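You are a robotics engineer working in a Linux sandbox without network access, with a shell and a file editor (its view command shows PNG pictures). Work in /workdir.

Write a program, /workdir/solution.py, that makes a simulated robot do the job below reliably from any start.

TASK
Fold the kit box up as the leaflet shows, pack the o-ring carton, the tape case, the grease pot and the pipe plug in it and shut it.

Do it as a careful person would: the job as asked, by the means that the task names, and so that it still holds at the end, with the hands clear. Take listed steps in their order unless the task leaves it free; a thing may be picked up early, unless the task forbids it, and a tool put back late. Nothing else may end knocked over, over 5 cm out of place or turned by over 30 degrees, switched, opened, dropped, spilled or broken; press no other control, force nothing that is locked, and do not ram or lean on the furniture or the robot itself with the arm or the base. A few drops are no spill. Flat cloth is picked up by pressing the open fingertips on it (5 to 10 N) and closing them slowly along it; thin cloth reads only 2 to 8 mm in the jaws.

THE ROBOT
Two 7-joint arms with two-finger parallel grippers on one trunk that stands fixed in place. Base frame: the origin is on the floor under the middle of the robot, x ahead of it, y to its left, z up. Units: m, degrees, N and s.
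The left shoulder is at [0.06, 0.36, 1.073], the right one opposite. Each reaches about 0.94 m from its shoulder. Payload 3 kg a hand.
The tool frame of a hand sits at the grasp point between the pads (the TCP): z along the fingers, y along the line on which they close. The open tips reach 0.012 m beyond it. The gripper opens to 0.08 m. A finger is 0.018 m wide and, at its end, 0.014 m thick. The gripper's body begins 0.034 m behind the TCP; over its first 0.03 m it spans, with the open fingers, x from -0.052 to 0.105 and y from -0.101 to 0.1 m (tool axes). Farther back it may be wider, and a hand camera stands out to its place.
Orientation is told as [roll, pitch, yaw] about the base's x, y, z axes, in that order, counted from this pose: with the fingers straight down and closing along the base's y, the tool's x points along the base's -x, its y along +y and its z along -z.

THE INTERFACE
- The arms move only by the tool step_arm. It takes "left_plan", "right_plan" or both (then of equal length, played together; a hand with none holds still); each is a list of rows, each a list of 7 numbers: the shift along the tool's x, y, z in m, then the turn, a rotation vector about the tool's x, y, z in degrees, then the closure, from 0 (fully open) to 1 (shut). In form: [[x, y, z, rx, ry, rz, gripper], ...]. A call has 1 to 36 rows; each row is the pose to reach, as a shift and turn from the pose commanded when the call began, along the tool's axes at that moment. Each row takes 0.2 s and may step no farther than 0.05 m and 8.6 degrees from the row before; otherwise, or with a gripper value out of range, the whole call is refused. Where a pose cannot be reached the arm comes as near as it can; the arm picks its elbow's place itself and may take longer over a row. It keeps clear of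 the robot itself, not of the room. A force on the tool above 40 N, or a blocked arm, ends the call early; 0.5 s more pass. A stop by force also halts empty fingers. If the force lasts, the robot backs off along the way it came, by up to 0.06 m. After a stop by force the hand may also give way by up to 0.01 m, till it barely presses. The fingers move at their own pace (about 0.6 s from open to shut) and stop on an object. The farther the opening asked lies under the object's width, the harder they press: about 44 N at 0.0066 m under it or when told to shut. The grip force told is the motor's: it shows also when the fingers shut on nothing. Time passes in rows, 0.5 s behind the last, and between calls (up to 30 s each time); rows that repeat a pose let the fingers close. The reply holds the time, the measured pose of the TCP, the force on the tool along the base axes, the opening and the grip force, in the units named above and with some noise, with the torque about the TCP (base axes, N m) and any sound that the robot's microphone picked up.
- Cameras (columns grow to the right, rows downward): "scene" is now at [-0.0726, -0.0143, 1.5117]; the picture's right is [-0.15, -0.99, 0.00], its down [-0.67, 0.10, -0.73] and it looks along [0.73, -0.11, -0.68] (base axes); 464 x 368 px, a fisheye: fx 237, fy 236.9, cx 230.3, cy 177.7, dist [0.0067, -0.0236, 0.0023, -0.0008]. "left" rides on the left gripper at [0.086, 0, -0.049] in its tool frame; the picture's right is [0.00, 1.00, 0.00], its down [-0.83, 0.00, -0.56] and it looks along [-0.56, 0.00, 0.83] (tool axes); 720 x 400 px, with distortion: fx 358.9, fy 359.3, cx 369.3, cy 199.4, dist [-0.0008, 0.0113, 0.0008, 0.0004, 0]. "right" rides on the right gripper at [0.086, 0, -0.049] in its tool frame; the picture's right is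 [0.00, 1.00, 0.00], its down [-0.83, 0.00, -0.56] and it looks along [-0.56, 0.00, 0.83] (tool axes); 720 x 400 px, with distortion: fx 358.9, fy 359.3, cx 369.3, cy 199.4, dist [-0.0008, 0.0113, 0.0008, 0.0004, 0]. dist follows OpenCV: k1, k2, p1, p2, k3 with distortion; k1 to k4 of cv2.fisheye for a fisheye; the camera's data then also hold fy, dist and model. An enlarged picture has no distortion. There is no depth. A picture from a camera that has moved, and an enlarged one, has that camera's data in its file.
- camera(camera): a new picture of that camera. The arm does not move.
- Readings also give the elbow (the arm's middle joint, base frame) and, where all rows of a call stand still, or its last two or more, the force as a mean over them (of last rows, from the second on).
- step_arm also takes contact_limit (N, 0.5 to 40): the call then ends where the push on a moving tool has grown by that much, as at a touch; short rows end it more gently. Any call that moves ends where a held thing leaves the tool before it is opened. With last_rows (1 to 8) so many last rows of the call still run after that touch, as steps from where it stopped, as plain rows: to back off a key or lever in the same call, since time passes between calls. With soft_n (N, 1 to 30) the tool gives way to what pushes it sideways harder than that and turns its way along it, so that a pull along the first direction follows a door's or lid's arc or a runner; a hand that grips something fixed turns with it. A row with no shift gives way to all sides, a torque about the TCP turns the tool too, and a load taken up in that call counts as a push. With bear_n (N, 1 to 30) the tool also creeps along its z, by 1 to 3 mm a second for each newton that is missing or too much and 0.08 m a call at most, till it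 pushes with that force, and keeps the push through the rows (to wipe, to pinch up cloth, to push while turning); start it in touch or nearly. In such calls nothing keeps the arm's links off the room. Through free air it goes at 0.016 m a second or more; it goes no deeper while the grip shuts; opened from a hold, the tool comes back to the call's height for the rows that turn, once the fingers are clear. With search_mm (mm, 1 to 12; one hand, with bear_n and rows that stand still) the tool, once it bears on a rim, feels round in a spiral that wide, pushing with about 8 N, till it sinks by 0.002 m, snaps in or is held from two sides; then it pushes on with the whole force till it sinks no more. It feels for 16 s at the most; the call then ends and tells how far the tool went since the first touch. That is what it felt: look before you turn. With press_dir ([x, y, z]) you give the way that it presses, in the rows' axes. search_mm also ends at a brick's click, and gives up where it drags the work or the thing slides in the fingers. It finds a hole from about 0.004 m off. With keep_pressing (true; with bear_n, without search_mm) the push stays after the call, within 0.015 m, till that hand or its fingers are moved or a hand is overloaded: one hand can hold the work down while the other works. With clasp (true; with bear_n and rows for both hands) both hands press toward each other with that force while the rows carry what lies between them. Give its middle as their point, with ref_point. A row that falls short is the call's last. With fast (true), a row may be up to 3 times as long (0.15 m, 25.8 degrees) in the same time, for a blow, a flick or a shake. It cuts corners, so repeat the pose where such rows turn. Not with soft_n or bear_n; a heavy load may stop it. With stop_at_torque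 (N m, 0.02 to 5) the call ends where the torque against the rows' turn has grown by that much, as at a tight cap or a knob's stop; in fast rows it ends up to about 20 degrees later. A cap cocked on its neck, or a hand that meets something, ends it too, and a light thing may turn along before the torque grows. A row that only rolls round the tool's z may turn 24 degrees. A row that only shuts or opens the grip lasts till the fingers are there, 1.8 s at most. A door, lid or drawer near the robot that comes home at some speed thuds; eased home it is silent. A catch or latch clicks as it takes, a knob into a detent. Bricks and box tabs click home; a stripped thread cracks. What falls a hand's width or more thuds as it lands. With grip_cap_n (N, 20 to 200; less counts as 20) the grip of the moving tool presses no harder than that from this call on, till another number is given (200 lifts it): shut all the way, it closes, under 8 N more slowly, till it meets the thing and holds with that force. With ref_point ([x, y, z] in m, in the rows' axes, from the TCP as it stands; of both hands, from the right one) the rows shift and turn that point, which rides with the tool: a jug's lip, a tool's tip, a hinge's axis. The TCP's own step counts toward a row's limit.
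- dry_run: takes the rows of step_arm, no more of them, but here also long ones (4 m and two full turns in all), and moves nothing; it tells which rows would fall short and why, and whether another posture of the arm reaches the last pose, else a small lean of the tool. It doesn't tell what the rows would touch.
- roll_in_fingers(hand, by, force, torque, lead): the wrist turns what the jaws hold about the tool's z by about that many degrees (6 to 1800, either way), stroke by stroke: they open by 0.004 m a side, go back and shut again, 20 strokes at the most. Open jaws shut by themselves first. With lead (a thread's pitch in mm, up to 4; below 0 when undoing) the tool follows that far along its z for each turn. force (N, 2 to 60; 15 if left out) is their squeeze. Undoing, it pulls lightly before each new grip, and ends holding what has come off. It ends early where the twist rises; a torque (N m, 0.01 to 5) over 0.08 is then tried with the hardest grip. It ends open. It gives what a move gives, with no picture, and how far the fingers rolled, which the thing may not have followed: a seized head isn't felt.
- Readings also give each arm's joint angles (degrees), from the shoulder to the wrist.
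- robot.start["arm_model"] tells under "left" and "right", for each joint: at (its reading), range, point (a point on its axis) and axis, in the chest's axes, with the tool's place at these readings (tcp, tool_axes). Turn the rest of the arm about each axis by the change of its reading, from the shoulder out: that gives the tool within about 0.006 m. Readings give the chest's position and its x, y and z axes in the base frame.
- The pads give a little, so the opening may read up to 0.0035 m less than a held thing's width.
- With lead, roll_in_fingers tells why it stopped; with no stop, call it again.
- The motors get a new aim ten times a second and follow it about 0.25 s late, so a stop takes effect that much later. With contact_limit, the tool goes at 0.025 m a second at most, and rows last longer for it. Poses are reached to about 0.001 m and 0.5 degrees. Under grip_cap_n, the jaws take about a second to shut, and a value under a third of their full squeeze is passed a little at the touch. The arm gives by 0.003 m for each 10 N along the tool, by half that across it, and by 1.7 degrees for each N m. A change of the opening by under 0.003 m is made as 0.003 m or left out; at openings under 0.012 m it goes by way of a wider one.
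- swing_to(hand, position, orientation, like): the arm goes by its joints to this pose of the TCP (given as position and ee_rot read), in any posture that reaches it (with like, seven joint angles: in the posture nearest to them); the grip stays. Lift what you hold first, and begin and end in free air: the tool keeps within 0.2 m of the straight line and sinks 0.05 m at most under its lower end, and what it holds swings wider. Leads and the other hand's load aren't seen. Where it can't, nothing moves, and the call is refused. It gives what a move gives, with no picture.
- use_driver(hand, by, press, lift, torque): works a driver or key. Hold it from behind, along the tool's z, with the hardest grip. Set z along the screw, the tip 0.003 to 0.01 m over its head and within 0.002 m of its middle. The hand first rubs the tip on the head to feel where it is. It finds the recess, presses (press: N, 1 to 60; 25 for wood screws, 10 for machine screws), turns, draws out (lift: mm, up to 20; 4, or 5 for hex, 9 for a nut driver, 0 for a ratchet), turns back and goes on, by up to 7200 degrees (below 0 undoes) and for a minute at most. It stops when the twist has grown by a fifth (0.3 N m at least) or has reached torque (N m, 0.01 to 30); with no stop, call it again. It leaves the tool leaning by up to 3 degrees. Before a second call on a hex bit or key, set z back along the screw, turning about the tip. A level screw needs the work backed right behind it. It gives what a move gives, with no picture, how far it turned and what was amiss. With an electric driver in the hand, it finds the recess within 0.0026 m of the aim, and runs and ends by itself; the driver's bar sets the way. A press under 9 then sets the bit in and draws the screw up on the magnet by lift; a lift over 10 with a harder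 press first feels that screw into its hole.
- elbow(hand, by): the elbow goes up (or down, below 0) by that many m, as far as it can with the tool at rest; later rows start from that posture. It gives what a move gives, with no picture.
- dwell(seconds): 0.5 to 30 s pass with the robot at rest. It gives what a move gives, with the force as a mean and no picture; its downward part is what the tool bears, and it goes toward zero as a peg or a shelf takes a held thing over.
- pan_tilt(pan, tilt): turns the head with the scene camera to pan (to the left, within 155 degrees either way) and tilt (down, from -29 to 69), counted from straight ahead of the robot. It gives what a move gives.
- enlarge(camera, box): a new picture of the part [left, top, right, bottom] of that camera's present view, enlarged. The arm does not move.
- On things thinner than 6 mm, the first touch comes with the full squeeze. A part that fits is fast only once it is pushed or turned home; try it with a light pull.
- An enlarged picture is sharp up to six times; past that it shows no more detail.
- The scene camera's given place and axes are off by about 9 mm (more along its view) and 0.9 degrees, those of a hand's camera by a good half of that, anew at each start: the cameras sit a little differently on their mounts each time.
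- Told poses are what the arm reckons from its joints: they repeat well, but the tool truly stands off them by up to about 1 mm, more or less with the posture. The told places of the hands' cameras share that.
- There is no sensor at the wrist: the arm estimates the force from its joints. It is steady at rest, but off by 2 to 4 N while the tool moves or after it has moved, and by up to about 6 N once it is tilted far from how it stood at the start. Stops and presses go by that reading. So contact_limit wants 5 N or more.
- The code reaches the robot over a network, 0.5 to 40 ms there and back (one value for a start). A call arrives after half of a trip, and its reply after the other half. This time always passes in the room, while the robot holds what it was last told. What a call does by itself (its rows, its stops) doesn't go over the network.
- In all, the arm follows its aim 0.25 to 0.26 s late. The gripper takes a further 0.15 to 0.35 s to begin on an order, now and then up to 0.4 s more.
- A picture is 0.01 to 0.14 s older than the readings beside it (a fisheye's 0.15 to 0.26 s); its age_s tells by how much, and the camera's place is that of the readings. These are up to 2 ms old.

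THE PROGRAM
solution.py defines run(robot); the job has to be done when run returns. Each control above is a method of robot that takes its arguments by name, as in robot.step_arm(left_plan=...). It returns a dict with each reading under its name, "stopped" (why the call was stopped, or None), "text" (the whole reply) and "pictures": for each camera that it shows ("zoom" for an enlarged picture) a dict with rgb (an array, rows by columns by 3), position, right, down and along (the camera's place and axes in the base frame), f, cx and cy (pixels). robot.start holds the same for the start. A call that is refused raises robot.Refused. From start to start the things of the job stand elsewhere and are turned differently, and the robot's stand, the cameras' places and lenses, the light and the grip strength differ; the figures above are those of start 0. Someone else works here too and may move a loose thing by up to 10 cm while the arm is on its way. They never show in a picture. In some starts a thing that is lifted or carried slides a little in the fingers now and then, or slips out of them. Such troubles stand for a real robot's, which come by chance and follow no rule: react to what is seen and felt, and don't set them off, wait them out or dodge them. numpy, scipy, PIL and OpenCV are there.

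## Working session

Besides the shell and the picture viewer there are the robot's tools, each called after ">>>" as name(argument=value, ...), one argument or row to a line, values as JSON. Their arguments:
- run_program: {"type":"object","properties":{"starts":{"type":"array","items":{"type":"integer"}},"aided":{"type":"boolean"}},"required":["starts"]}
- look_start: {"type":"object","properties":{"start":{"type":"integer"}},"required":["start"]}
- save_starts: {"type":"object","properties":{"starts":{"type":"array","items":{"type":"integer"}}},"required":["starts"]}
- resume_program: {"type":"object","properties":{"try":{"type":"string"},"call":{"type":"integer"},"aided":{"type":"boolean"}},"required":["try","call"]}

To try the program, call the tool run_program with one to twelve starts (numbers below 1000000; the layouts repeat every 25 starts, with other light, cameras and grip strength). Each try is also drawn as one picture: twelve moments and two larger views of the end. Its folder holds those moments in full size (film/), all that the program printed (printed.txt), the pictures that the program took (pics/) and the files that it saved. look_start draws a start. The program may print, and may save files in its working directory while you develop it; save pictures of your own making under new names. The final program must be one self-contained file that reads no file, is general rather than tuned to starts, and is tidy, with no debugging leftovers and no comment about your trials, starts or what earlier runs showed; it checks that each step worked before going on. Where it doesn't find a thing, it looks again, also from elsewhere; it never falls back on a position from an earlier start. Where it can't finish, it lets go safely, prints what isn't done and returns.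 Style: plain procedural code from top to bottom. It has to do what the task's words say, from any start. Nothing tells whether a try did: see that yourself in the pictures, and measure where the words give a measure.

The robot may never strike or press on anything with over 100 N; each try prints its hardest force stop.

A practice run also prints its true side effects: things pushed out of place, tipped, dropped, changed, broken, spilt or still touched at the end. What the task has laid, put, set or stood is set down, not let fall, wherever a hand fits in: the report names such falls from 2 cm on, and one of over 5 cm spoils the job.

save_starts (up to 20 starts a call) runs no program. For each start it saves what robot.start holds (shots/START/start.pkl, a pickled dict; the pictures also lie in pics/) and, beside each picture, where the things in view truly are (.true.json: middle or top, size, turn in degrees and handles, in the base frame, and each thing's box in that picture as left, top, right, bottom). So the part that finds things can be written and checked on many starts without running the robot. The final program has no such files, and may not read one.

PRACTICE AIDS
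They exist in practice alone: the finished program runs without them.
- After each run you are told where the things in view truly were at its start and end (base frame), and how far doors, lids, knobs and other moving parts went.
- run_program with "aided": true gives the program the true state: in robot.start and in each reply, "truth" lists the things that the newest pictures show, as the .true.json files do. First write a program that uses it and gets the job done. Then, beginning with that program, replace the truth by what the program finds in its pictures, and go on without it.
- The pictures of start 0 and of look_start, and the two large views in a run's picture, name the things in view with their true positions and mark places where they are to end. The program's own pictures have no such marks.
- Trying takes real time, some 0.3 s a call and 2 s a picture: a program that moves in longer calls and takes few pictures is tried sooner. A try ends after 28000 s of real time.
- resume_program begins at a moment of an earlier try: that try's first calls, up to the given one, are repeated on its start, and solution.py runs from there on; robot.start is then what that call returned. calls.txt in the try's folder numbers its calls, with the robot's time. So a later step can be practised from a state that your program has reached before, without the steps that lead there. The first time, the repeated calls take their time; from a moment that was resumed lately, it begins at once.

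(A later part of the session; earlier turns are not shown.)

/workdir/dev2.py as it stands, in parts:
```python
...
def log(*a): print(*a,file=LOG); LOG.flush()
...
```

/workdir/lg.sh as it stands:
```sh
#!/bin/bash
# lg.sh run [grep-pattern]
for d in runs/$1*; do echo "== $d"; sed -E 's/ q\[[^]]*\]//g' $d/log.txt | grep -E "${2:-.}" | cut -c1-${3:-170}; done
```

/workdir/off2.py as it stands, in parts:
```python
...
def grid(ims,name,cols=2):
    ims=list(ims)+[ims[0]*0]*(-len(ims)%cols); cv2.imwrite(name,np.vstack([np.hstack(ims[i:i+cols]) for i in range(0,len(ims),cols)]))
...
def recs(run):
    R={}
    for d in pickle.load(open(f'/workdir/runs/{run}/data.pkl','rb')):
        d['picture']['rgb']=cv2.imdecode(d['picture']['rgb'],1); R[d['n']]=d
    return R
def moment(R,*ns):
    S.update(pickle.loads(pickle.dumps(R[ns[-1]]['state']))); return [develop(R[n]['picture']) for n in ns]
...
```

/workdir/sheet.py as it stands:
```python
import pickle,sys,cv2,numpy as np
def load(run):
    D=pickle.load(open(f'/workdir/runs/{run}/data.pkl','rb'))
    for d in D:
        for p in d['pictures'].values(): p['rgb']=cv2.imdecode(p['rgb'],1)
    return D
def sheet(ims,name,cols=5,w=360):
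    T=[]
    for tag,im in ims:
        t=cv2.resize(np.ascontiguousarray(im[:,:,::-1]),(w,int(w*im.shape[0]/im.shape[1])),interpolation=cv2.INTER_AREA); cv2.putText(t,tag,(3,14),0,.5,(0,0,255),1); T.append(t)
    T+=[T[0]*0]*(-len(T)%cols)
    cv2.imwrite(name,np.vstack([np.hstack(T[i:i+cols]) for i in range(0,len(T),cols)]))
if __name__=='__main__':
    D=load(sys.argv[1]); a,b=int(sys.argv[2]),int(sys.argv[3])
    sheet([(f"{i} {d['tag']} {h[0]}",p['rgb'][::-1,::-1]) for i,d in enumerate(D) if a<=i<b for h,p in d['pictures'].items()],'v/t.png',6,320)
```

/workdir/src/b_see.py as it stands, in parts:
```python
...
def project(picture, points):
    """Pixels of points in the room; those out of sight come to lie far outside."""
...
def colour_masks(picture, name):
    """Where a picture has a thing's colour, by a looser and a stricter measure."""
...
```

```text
truly, parts that move: kit box left back ear turns from 90 (shut) to 0 (open) degrees: -0 at the start, -28.3 to 90.1 on the way, 89.4 at the end; kit box back wall turns from 90 (shut) to 0 (open) degrees: 0 at the start, -0.3 to 90.5 on the way, 87.4 at the end; kit box left lid wing turns from 90 (shut) to 0 (open) degrees: 0 at the start, 0 to 131.1 on the way, 94.1 at the end; kit box lid turns from 90 (shut) to 0 (open) degrees: -0 at the start, -2.5 to 92.3 on the way, 92.3 at the end; kit box left side turns from 90 (shut) to 0 (open) degrees: -0 at the start, -0 to 131.5 on the way, 89.5 at the end; kit box right back ear turns from 90 (shut) to 0 (open) degrees: -0 at the start, -28.4 to 89.4 on the way, 89.4 at the end; kit box lid flap turns from 90 (shut) to 0 (open) degrees: 0 at the start, 0 to 95.7 on the way, 87.3 at the end; kit box right lid wing turns from 90 (shut) to 0 (open) degrees: 0 at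 the start, 0 to 136.7 on the way, 93.2 at the end
The box is folded, packed and shut.

start 109: the program ran to its end; ended at 499 s after 215 calls; force stops 0; side effects: none; picture: runs/059_start109/film.png
truly, at the start (base frame, m): kit box middle [0.64, -0.038, 0.761], turned 38.0 degrees; o-ring carton middle [0.843, -0.212, 0.775], turned -42.0 degrees; kit box inside top [0.639, -0.036, 0.763], turned 38.0 degrees; tape case middle [0.912, -0.275, 0.774], turned -42.0 degrees; grease pot middle [0.788, -0.275, 0.775], turned -42.0 degrees; pipe plug middle [0.857, -0.336, 0.775], turned -27.0 degrees; kit box lid middle [0.519, 0.117, 0.761], turned to -0.0 degrees (shut 90.0, open 0.0); kit box right lid wing middle [0.596, 0.181, 0.761], turned to 0.0 degrees (shut 90.0, open 0.0); kit box back wall middle [0.578, 0.042, 0.761], turned to 0.0 degrees (shut 90.0, open 0.0); kit box lid flap middle [0.463, 0.188, 0.761], turned to 0.0 degrees (shut 90.0, open 0.0); kit box right back ear middle [0.665, 0.109, 0.761], turned to -0.0 degrees (shut 90.0, open 0.0); kit box left lid wing middle [0.438, 0.057, 0.761], turned to 0.0 degrees (shut 90.0, open 0.0); clear check valve middle [0.724, 0.229, 0.791], turned 21.0 degrees; outlet union nut middle [0.746, 0.172, 0.791], turned 21.0 degrees; outlet tailpiece middle [0.753, 0.154, 0.791], turned -159.0 degrees; inlet union nut middle [0.702, 0.286, 0.791], turned -159.0 degrees
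truly, at the end (base frame, m): kit box middle [0.639, 0.009, 0.761], turned 16.0 degrees; o-ring carton middle [0.672, -0.005, 0.774], turned -75.0 degrees; kit box inside top [0.639, 0.01, 0.763], turned 16.0 degrees; tape case middle [0.606, 0.025, 0.773], turned -114.0 degrees; grease pot middle [0.667, 0.056, 0.774], turned -124.0 degrees; pipe plug middle [0.612, -0.034, 0.774], turned -95.0 degrees; kit box left lid wing middle [0.522, 0.132, 0.86], turned to 94.3 degrees (shut 90.0, open 0.0); kit box wall top middle [0.659, -0.062, 0.81], turned to 89.2 degrees (shut 90.0, open 0.0); kit box lid flap middle [0.586, 0.202, 0.916], turned to 66.2 degrees (shut 90.0, open 0.0); kit box lid middle [0.596, 0.164, 0.845], turned to 9.4 degrees (shut 90.0, open 0.0); kit box front wall middle [0.66, -0.065, 0.786], turned to 89.4 degrees (shut 90.0, open 0.0); kit box inner wall middle [0.658, -0.058, 0.786], turned to 90.0 degrees (shut 90.0, open 0.0); kit box left back ear middle [0.562, 0.065, 0.785], turned to 86.4 degrees (shut 90.0, open 0.0); kit box back wall middle [0.614, 0.101, 0.777], turned to 39.0 degrees (shut 90.0, open 0.0); kit box right side middle [0.723, 0.032, 0.786], turned to 89.7 degrees (shut 90.0, open 0.0); kit box left side middle [0.556, -0.014, 0.786], turned to 90.4 degrees (shut 90.0, open 0.0)
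truly, parts that move: kit box lid turns from 90 (shut) to 0 (open) degrees: -0 at the start, -1.4 to 10.3 on the way, 9.4 at the end; kit box right lid wing turns from 90 (shut) to 0 (open) degrees: 0 at the start, 0 to 138 on the way, 93.5 at the end; kit box back wall turns from 90 (shut) to 0 (open) degrees: 0 at the start, -0.5 to 41.6 on the way, 39 at the end; kit box lid flap turns from 90 (shut) to 0 (open) degrees: 0 at the start, 0 to 85.2 on the way, 66.2 at the end; kit box right back ear turns from 90 (shut) to 0 (open) degrees: -0 at the start, -28.5 to 85.9 on the way, 85.8 at the end; kit box left lid wing turns from 90 (shut) to 0 (open) degrees: 0 at the start, 0 to 132.6 on the way, 94.3 at the end; kit box front wall turns from 90 (shut) to 0 (open) degrees: 0 at the start, 0 to 90.4 on the way, 89.4 at the end; kit box wall top turns from 90 (shut) to 0 (open) degrees: 0 at the start, 0 to 97.8 on the way, 89.2 at the end
The box is folded, packed and shut.

start 112: the program ran to its end; ended at 480 s after 220 calls; force stops 0; side effects: none; picture: runs/059_start112/film.png
truly, at the start (base frame, m): kit box middle [0.611, -0.109, 0.761], turned 44.0 degrees; o-ring carton middle [0.817, -0.318, 0.775], turned -49.0 degrees; kit box inside top [0.61, -0.108, 0.763], turned 44.0 degrees; tape case middle [0.877, -0.389, 0.774], turned -49.0 degrees; grease pot middle [0.754, -0.373, 0.775], turned -49.0 degrees; pipe plug middle [0.815, -0.443, 0.775], turned -34.0 degrees; kit box lid middle [0.475, 0.033, 0.761], turned to -0.0 degrees (shut 90.0, open 0.0); kit box back wall middle [0.541, -0.036, 0.761], turned to 0.0 degrees (shut 90.0, open 0.0); kit box left lid wing middle [0.401, -0.035, 0.761], turned to 0.0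 degrees (shut 90.0, open 0.0); kit box left back ear middle [0.462, -0.113, 0.761], turned to -0.0 degrees (shut 90.0, open 0.0); kit box right lid wing middle [0.545, 0.104, 0.761], turned to 0.0 degrees (shut 90.0, open 0.0); kit box lid flap middle [0.412, 0.098, 0.761], turned to 0.0 degrees (shut 90.0, open 0.0); kit box right back ear middle [0.621, 0.04, 0.761], turned to -0.0 degrees (shut 90.0, open 0.0); kit box left side middle [0.531, -0.186, 0.761], turned to -0.0 degrees (shut 90.0, open 0.0); outlet union nut middle [0.711, 0.065, 0.791], turned 21.0 degrees; clear check valve middle [0.689, 0.122, 0.791], turned 21.0 degrees
truly, at the end (base frame, m): kit box middle [0.58, -0.171, 0.761], turned 46.0 degrees; kit box wall top middle [0.632, -0.222, 0.81], turned to 88.8 degrees (shut 90.0, open 0.0); kit box front wall middle [0.634, -0.224, 0.786], turned to 89.4 degrees (shut 90.0, open 0.0); kit box lid flap middle [0.626, -0.216, 0.793], turned to 87.9 degrees (shut 90.0, open 0.0); kit box back wall middle [0.524, -0.116, 0.786], turned to 87.3 degrees (shut 90.0, open 0.0); kit box lid middle [0.574, -0.166, 0.811], turned to 91.6 degrees (shut 90.0, open 0.0); kit box left lid wing middle [0.52, -0.226, 0.793], turned to 93.8 degrees (shut 90.0, open 0.0); kit box right lid wing middle [0.634, -0.11, 0.793], turned to 93.0 degrees (shut 90.0, open 0.0); kit box left side middle [0.519, -0.233, 0.786], turned to 89.8 degrees (shut 90.0, open 0.0); kit box right side middle [0.64, -0.109, 0.786], turned to 89.5 degrees (shut 90.0, open 0.0); green goods tray middle [0.816, -0.38, 0.766], turned -49.0 degrees; blue parts tray middle [0.912, -0.184, 0.77], turned -43.0 degrees; outlet tailpiece middle [0.717, 0.048, 0.791], turned -159.0 degrees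; outlet union nut middle [0.711, 0.065, 0.791], turned 21.0 degrees
truly, parts that move: kit box lid turns from 90 (shut) to 0 (open) degrees: -0 at the start, -0 to 92.1 on the way, 91.6 at the end; kit box back wall turns from 90 (shut) to 0 (open) degrees: 0 at the start, -0.3 to 90.5 on the way, 87.3 at the end; kit box left lid wing turns from 90 (shut) to 0 (open) degrees: 0 at the start, 0 to 134.2 on the way, 93.8 at the end; kit box left back ear turns from 90 (shut) to 0 (open) degrees: -0 at the start, -28.7 to 90.1 on the way, 89.4 at the end; kit box right lid wing turns from 90 (shut) to 0 (open) degrees: 0 at the start, 0 to 134.7 on the way, 93 at the end; kit box lid flap turns from 90 (shut) to 0 (open) degrees: 0 at the start, 0 to 96.3 on the way, 87.9 at the end; kit box right back ear turns from 90 (shut) to 0 (open) degrees: -0 at the start, -28.7 to 89.4 on the way, 89.4 at the end; kit box left side turns from 90 (shut) to 0 (open) degrees: -0 at the start, -0 to 132.2 on the way, 89.8 at the end
The box is folded, packed and shut.

start 114: the program ran to its end; ended at 650 s after 299 calls; force stops 0; side effects: none; picture: runs/059_start114/film.png
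truly, at the start (base frame, m): kit box middle [0.666, -0.031, 0.761], turned 74.0 degrees; o-ring carton middle [0.869, -0.23, 0.775], turned -45.0 degrees; kit box inside top [0.664, -0.03, 0.763], turned 74.0 degrees; tape case middle [0.933, -0.298, 0.774], turned -45.0 degrees; grease pot middle [0.81, -0.29, 0.775], turned -45.0 degrees; pipe plug middle [0.875, -0.356, 0.775], turned -30.0 degrees; kit box lid middle [0.477, 0.024, 0.761], turned to -0.0 degrees (shut 90.0, open 0.0); kit box right lid wing middle [0.502, 0.121, 0.761], turned to 0.0 degrees (shut 90.0, open 0.0); kit box lid flap middle [0.39, 0.049, 0.761], turned to 0.0 degrees (shut 90.0, open 0.0); kit box back wall middle [0.569, -0.003, 0.761], turned to 0.0 degrees (shut 90.0, open 0.0); kit box right back ear middle [0.6, 0.103, 0.761], turned to -0.0 degrees (shut 90.0, open 0.0); kit box left lid wing middle [0.447, -0.072, 0.761], turned to 0.0 degrees (shut 90.0, open 0.0); kit box left back ear middle [0.539, -0.109, 0.761], turned to 0.0 degrees (shut 90.0, open 0.0); kit box right side middle [0.696, 0.076, 0.761], turned to -0.0 degrees (shut 90.0, open 0.0); outlet union nut middle [0.746, 0.172, 0.791], turned 21.0 degrees; kit box left side middle [0.635, -0.137, 0.761], turned to -0.0 degrees (shut 90.0, open 0.0)
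truly, at the end (base frame, m): kit box middle [0.58, 0.034, 0.761], turned 104.0 degrees; o-ring carton middle [0.626, 0.048, 0.774], turned 14.0 degrees; kit box inside top [0.579, 0.033, 0.763], turned 104.0 degrees; tape case middle [0.606, -0.004, 0.773], turned -154.0 degrees; grease pot middle [0.553, 0.064, 0.774], turned -49.0 degrees; pipe plug middle [0.611, -0.015, 0.794], turned -17.0 degrees; kit box right lid wing middle [0.492, 0.097, 0.869], turned to 89.6 degrees (shut 90.0, open 0.0); kit box lid flap middle [0.527, 0.021, 0.946], turned to 60.3 degrees (shut 90.0, open 0.0); kit box lid middle [0.494, 0.013, 0.87], turned to 48.7 degrees (shut 90.0, open 0.0); kit box left lid wing middle [0.531, -0.061, 0.869], turned to 94.1 degrees (shut 90.0, open 0.0); kit box right back ear middle [0.492, 0.075, 0.787], turned to 84.7 degrees (shut 90.0, open 0.0); kit box left side middle [0.601, -0.052, 0.786], turned to 85.9 degrees (shut 90.0, open 0.0); kit box left front ear middle [0.668, -0.006, 0.788], turned to 84.9 degrees (shut 90.0, open 0.0); kit box right side middle [0.559, 0.119, 0.786], turned to 86.1 degrees (shut 90.0, open 0.0); kit box back wall middle [0.492, 0.012, 0.781], turned to 53.9 degrees (shut 90.0, open 0.0); kit box left back ear middle [0.522, -0.044, 0.787], turned to 85.3 degrees (shut 90.0, open 0.0)
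truly, parts that move: kit box lid turns from 90 (shut) to 0 (open) degrees: -0 at the start, -1.3 to 84.1 on the way, 48.7 at the end; kit box right lid wing turns from 90 (shut) to 0 (open) degrees: 0 at the start, 0 to 138.3 on the way, 89.6 at the end; kit box lid flap turns from 90 (shut) to 0 (open) degrees: 0 at the start, 0 to 84.5 on the way, 60.3 at the end; kit box back wall turns from 90 (shut) to 0 (open) degrees: 0 at the start, -1.9 to 99.4 on the way, 53.9 at the end; kit box right back ear turns from 90 (shut) to 0 (open) degrees: -0 at the start, -28.2 to 111.8 on the way, 84.7 at the end; kit box left lid wing turns from 90 (shut) to 0 (open) degrees: 0 at the start, 0 to 131.3 on the way, 94.1 at the end; kit box left back ear turns from 90 (shut) to 0 (open) degrees: 0 at the start, -28.4 to 126.1 on the way, 85.3 at the end; kit box right side turns from 90 (shut) to 0 (open) degrees: -0 at the start, -0 to 131 on the way, 86.1 at the end
Stopped, since the box is not seen where it was. Not done: shut the lid.
```

```bash
cd /workdir; sed -n '/^== 3/,$p' runs/059_start100/log.txt | grep -v '^   look' | sed 's/ q\[[^]]*\]//g' | cut -c1-260 | head -40
```

```text
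== 3 @17 fold up the right side wall
#18 t=26 L[-26.4 101 85] F[2 0 0] g80.0 R[25.4 -42 86] F[-0 -0 1] g60.0 |  box[2.4 0.5 0.3]
#21 t=30 R[26.1 -41 4.3] F[-1 -1 14] g60.0 |  box[2.0 -0.3 0.1]
FAULT (3, 'fold_panel', 0) 0.22 None
#22 t=35 L[-26.1 101 2.4] F[0 -1 2] g80.0 R[26.0 -42 4.2] F[-1 -6 23] g60.0 | RS=7 box[1.3 -1.0 0.1]
TROUBLE 22 injected
#23 t=39 L[-25.4 101 100] F[2 0 0] g80.0 R[26.3 -43 99] F[-1 1 -1] g73.9 |  box[1.3 -1.0 0.1]
#24 t=43 L[-200 0.4 210] F[-0 -0 1] g80.0 R[70 0.4 210] F[1 0 -0] g80.0 |  box[1.3 -1.0 0.1]
#28 t=48 L[-26.1 100 86] F[1 -1 1] g80.0 R[26.2 -42 85] F[-0 1 0] g60.0 |  box[1.4 0.1 -0.3]
#31 t=52 R[26.2 -42 4.3] F[-2 -4 15] g60.0 |  box[1.2 -0.4 -0.3]
#32 t=59 L[-26.3 70 36] F[1 3 -0] g80.0 R[26.2 -42 4.2] F[-3 -7 23] g60.0 | RS=62 box[1.2 -0.4 0.7]
#33 t=67 L[-25.8 72 26.4] F[-1 4 2] g0.0 R[26.3 -41 4.2] F[-2 -3 21] g60.0 | RS=132 box[1.3 1.0 -0.3]
#34 t=74 L[-25.6 115 85] F[1 -1 -0] g0.0 R[26.3 -42 85] F[-0 2 -0] g60.0 | RBE=-29 RFE=-31 RS=86 box[1.2 -0.4 -0.3]
== 4 @36 fold up the left side wall
#37 t=79 L[-37 78 85] F[0 -0 0] g60.3 R[45 -133 85] F[1 2 -0] g80.0 |  box[1.3 -1.0 -0.6]
#38 t=80 L[-25.4 40 85] F[1 1 1] g60.3 R[32 -100 85] F[0 1 -1] g80.0 |  box[1.3 -1.0 -0.6]
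#41 t=84 L[-25.0 40 5.8] F[-5 -2 19] g60.3 |  box[2.3 0.4 -0.8]
#42 t=92 L[-23.5 43 6.1] F[-0 3 20] g60.3 R[32 -68 36] F[-1 -0 -0] g80.0 |  box[3.9 4.6 0.2]
#43 t=99 L[-23.4 43 6.1] F[0 3 19] g60.3 R[32 -69 24.6] F[-0 1 -0] g0.0 |  box[3.9 4.6 0.2]
#44 t=106 L[-25.6 40 85] F[2 -1 0] g60.3 R[32 -116 85] F[0 0 0] g0.0 |  box[3.1 3.9 0.2]
TROUBLE 46 the left side does not stand
#47 t=109 L[-26.9 37 100] F[-1 -1 1] g74.2 R[28.9 -120 100] F[-1 -0 -1] g13.9 |  box[1.3 0.5 -0.4]
#48 t=114 L[-199 0.3 210] F[1 1 1] g80.0 R[70 -0.4 210] F[1 1 -0] g80.0 |  box[1.3 0.5 -0.4]
#52 t=119 L[-26.0 40 85] F[1 -1 0] g60.0 R[32 -100 85] F[-1 -0 -1] g80.0 |  box[1.0 0.5 -0.2]
#55 t=120 L[-24.9 40 29.8] F[0 -2 2] g60.0 |  box[1.6 0.3 -0.5]
   ! left hand out of reach, approached as far as the arm can: row 2 (row 2: the arm would meet the other arm; short by 0.011 m and 0.0 degrees)
TROUBLE 55 a move ended early
#56 t=123 L[-26.1 40 100] F[0 0 1] g73.9 R[32 -101 100] F[-0 1 -0] g80.0 |  box[1.6 0.3 -0.5]
#57 t=128 L[-201 -0.3 210] F[1 0 0] g80.0 R[70 -0.1 210] F[-1 0 -1] g80.0 |  box[1.6 0.3 -0.5]
#61 t=133 L[-26.9 40 84] F[0 -1 1] g60.0 R[32 -101 85] F[0 1 -0] g80.0 |  box[1.2 0.5 -0.2]
#64 t=135 L[-26.5 40 27.3] F[1 -0 0] g60.0 |  box[1.2 0.2 -0.4]
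   ! left hand out of reach, approached as far as the arm can: row 2 (row 2: the arm would meet the other arm; short by 0.01 m and 0.0 degrees)
TROUBLE 64 a move ended early
#65 t=137 L[-26.6 39 100] F[1 -1 -1] g73.9 R[32 -101 100] F[0 1 -1] g80.0 |  box[1.2 0.2 -0.4]
#66 t=142 L[-200 -0.9 209] F[1 -0 0] g80.0 R[70 0.4 210] F[-0 1 -2] g80.0 |  box[1.2 0.2 -0.4]
#70 t=147 L[-26.4 39 85] F[1 -1 0] g60.0 R[31 -100 85] F[-0 1 -0] g80.0 |  box[0.9 0.5 -0.2]
#73 t=149 L[-26.2 40 29.4] F[1 -0 1] g60.0 |  box[1.4 0.4 -0.4]
   ! left hand out of reach, approached as far as the arm can: row 2 (row 2: the arm would meet the other arm; short by 0.011 m and 0.0 degrees)
TROUBLE 73 a move ended early
#74 t=152 L[-26.0 40 99] F[2 -0 -0] g73.9 R[32 -100 100] F[1 0 -1] g80.0 |  box[1.4 0.4 -0.4]
```

```bash
cd /workdir; ./lg.sh 059_start102 | sed -n '/^== 11/,$p' | grep -E 'tape|==|TROUB' | cut -c1-150 | head -14; cat > t1.py <<'E'
from off2 import *
R=recs('059_start102'); ns=[n for n in R if R[n]['state']['packed']==['o-ring carton']]
print(ns[:6],R[ns[0]]['state']['white'])
ims=[]
for n in ns[:2]:
    p,=moment(R,n); ims+=[p['rgb'][::-1,::-1,::-1]]+[np.dstack([m.astype(np.uint8)*255 for m in colour_masks(p,'tape case')]+[p['card'].astype(np.uint8)*80])[::-1,::-1]]
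    c=np.array(R[n]['truth']['tape case']['centre'])*1000+(0,0,10)
    q=project(p,c[None]+[(0,0,0),(18,0,0),(-18,0,0),(0,18,0),(0,-18,0)]); print(q.round())
    for x,y in np.int32(q):
        if 0<x<720 and 0<y<400: print(p['rgb'][y,x],np.log(p['colour'][y,x]+3)*100)
grid(ims,'v/t.png')
E
python3 t1.py
```

```text
== 11 @124 pack the o-ring carton
   thing@126 tape case 0.09 [389 69] 0 r0 err [7.0 6.7] z14 tilt0
== 12 @139 pack the tape case
   thing@141 tape case 0.09 [390 47] 0 r0 err [-3.9 -5.2] z14 tilt0
   thing@143 tape case 0.11 [389 61] 0 r0 err [5.2 6.0] z14 tilt0
   thing@145 tape case 0.00 
   thing@147 tape case 0.00 
   thing@149 tape case 0.67 [391 48] 0 r0 err [-2.6 -5.0] z14 tilt0
   thing@151 tape case 0.00 
   thing@153 tape case 0.00 
   thing@155 tape case 0.00 
   thing@157 tape case 0.00 
TROUBLE 157 the tape case was not found
   thing@164 tape case 0.10 [389 69] 0 r0 err [7.9 7.3] z14 tilt0
[141, 143, 145, 147, 149, 151] {'scene': array([1., 1., 1.]), 'left': array([1., 1., 1.]), 'right': array([1., 1., 1.])}
[[304.  53.]
 [294.  28.]
 [314.  78.]
 [280.  63.]
 [329.  43.]]
[254 254 254] [553.3 555.2 559.3]
[255 255 255] [553.3 555.2 559.3]
[255 255 255] [550.3 549.4 554.6]
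[254 255 255] [553.3 555.2 559.4]
[255 254 255] [553.3 554.7 559.1]
[[344. 159.]
 [335. 136.]
 [353. 183.]
 [321. 169.]
 [368. 150.]]
[255 254 255] [553.3 554.8 559.3]
[255 253 255] [553.4 554.6 559.2]
[255 249 255] [553.3 552.6 559.1]
[254 252 255] [553.4 554.1 559.5]
[255 254 254] [553.4 555.  559.2]
```

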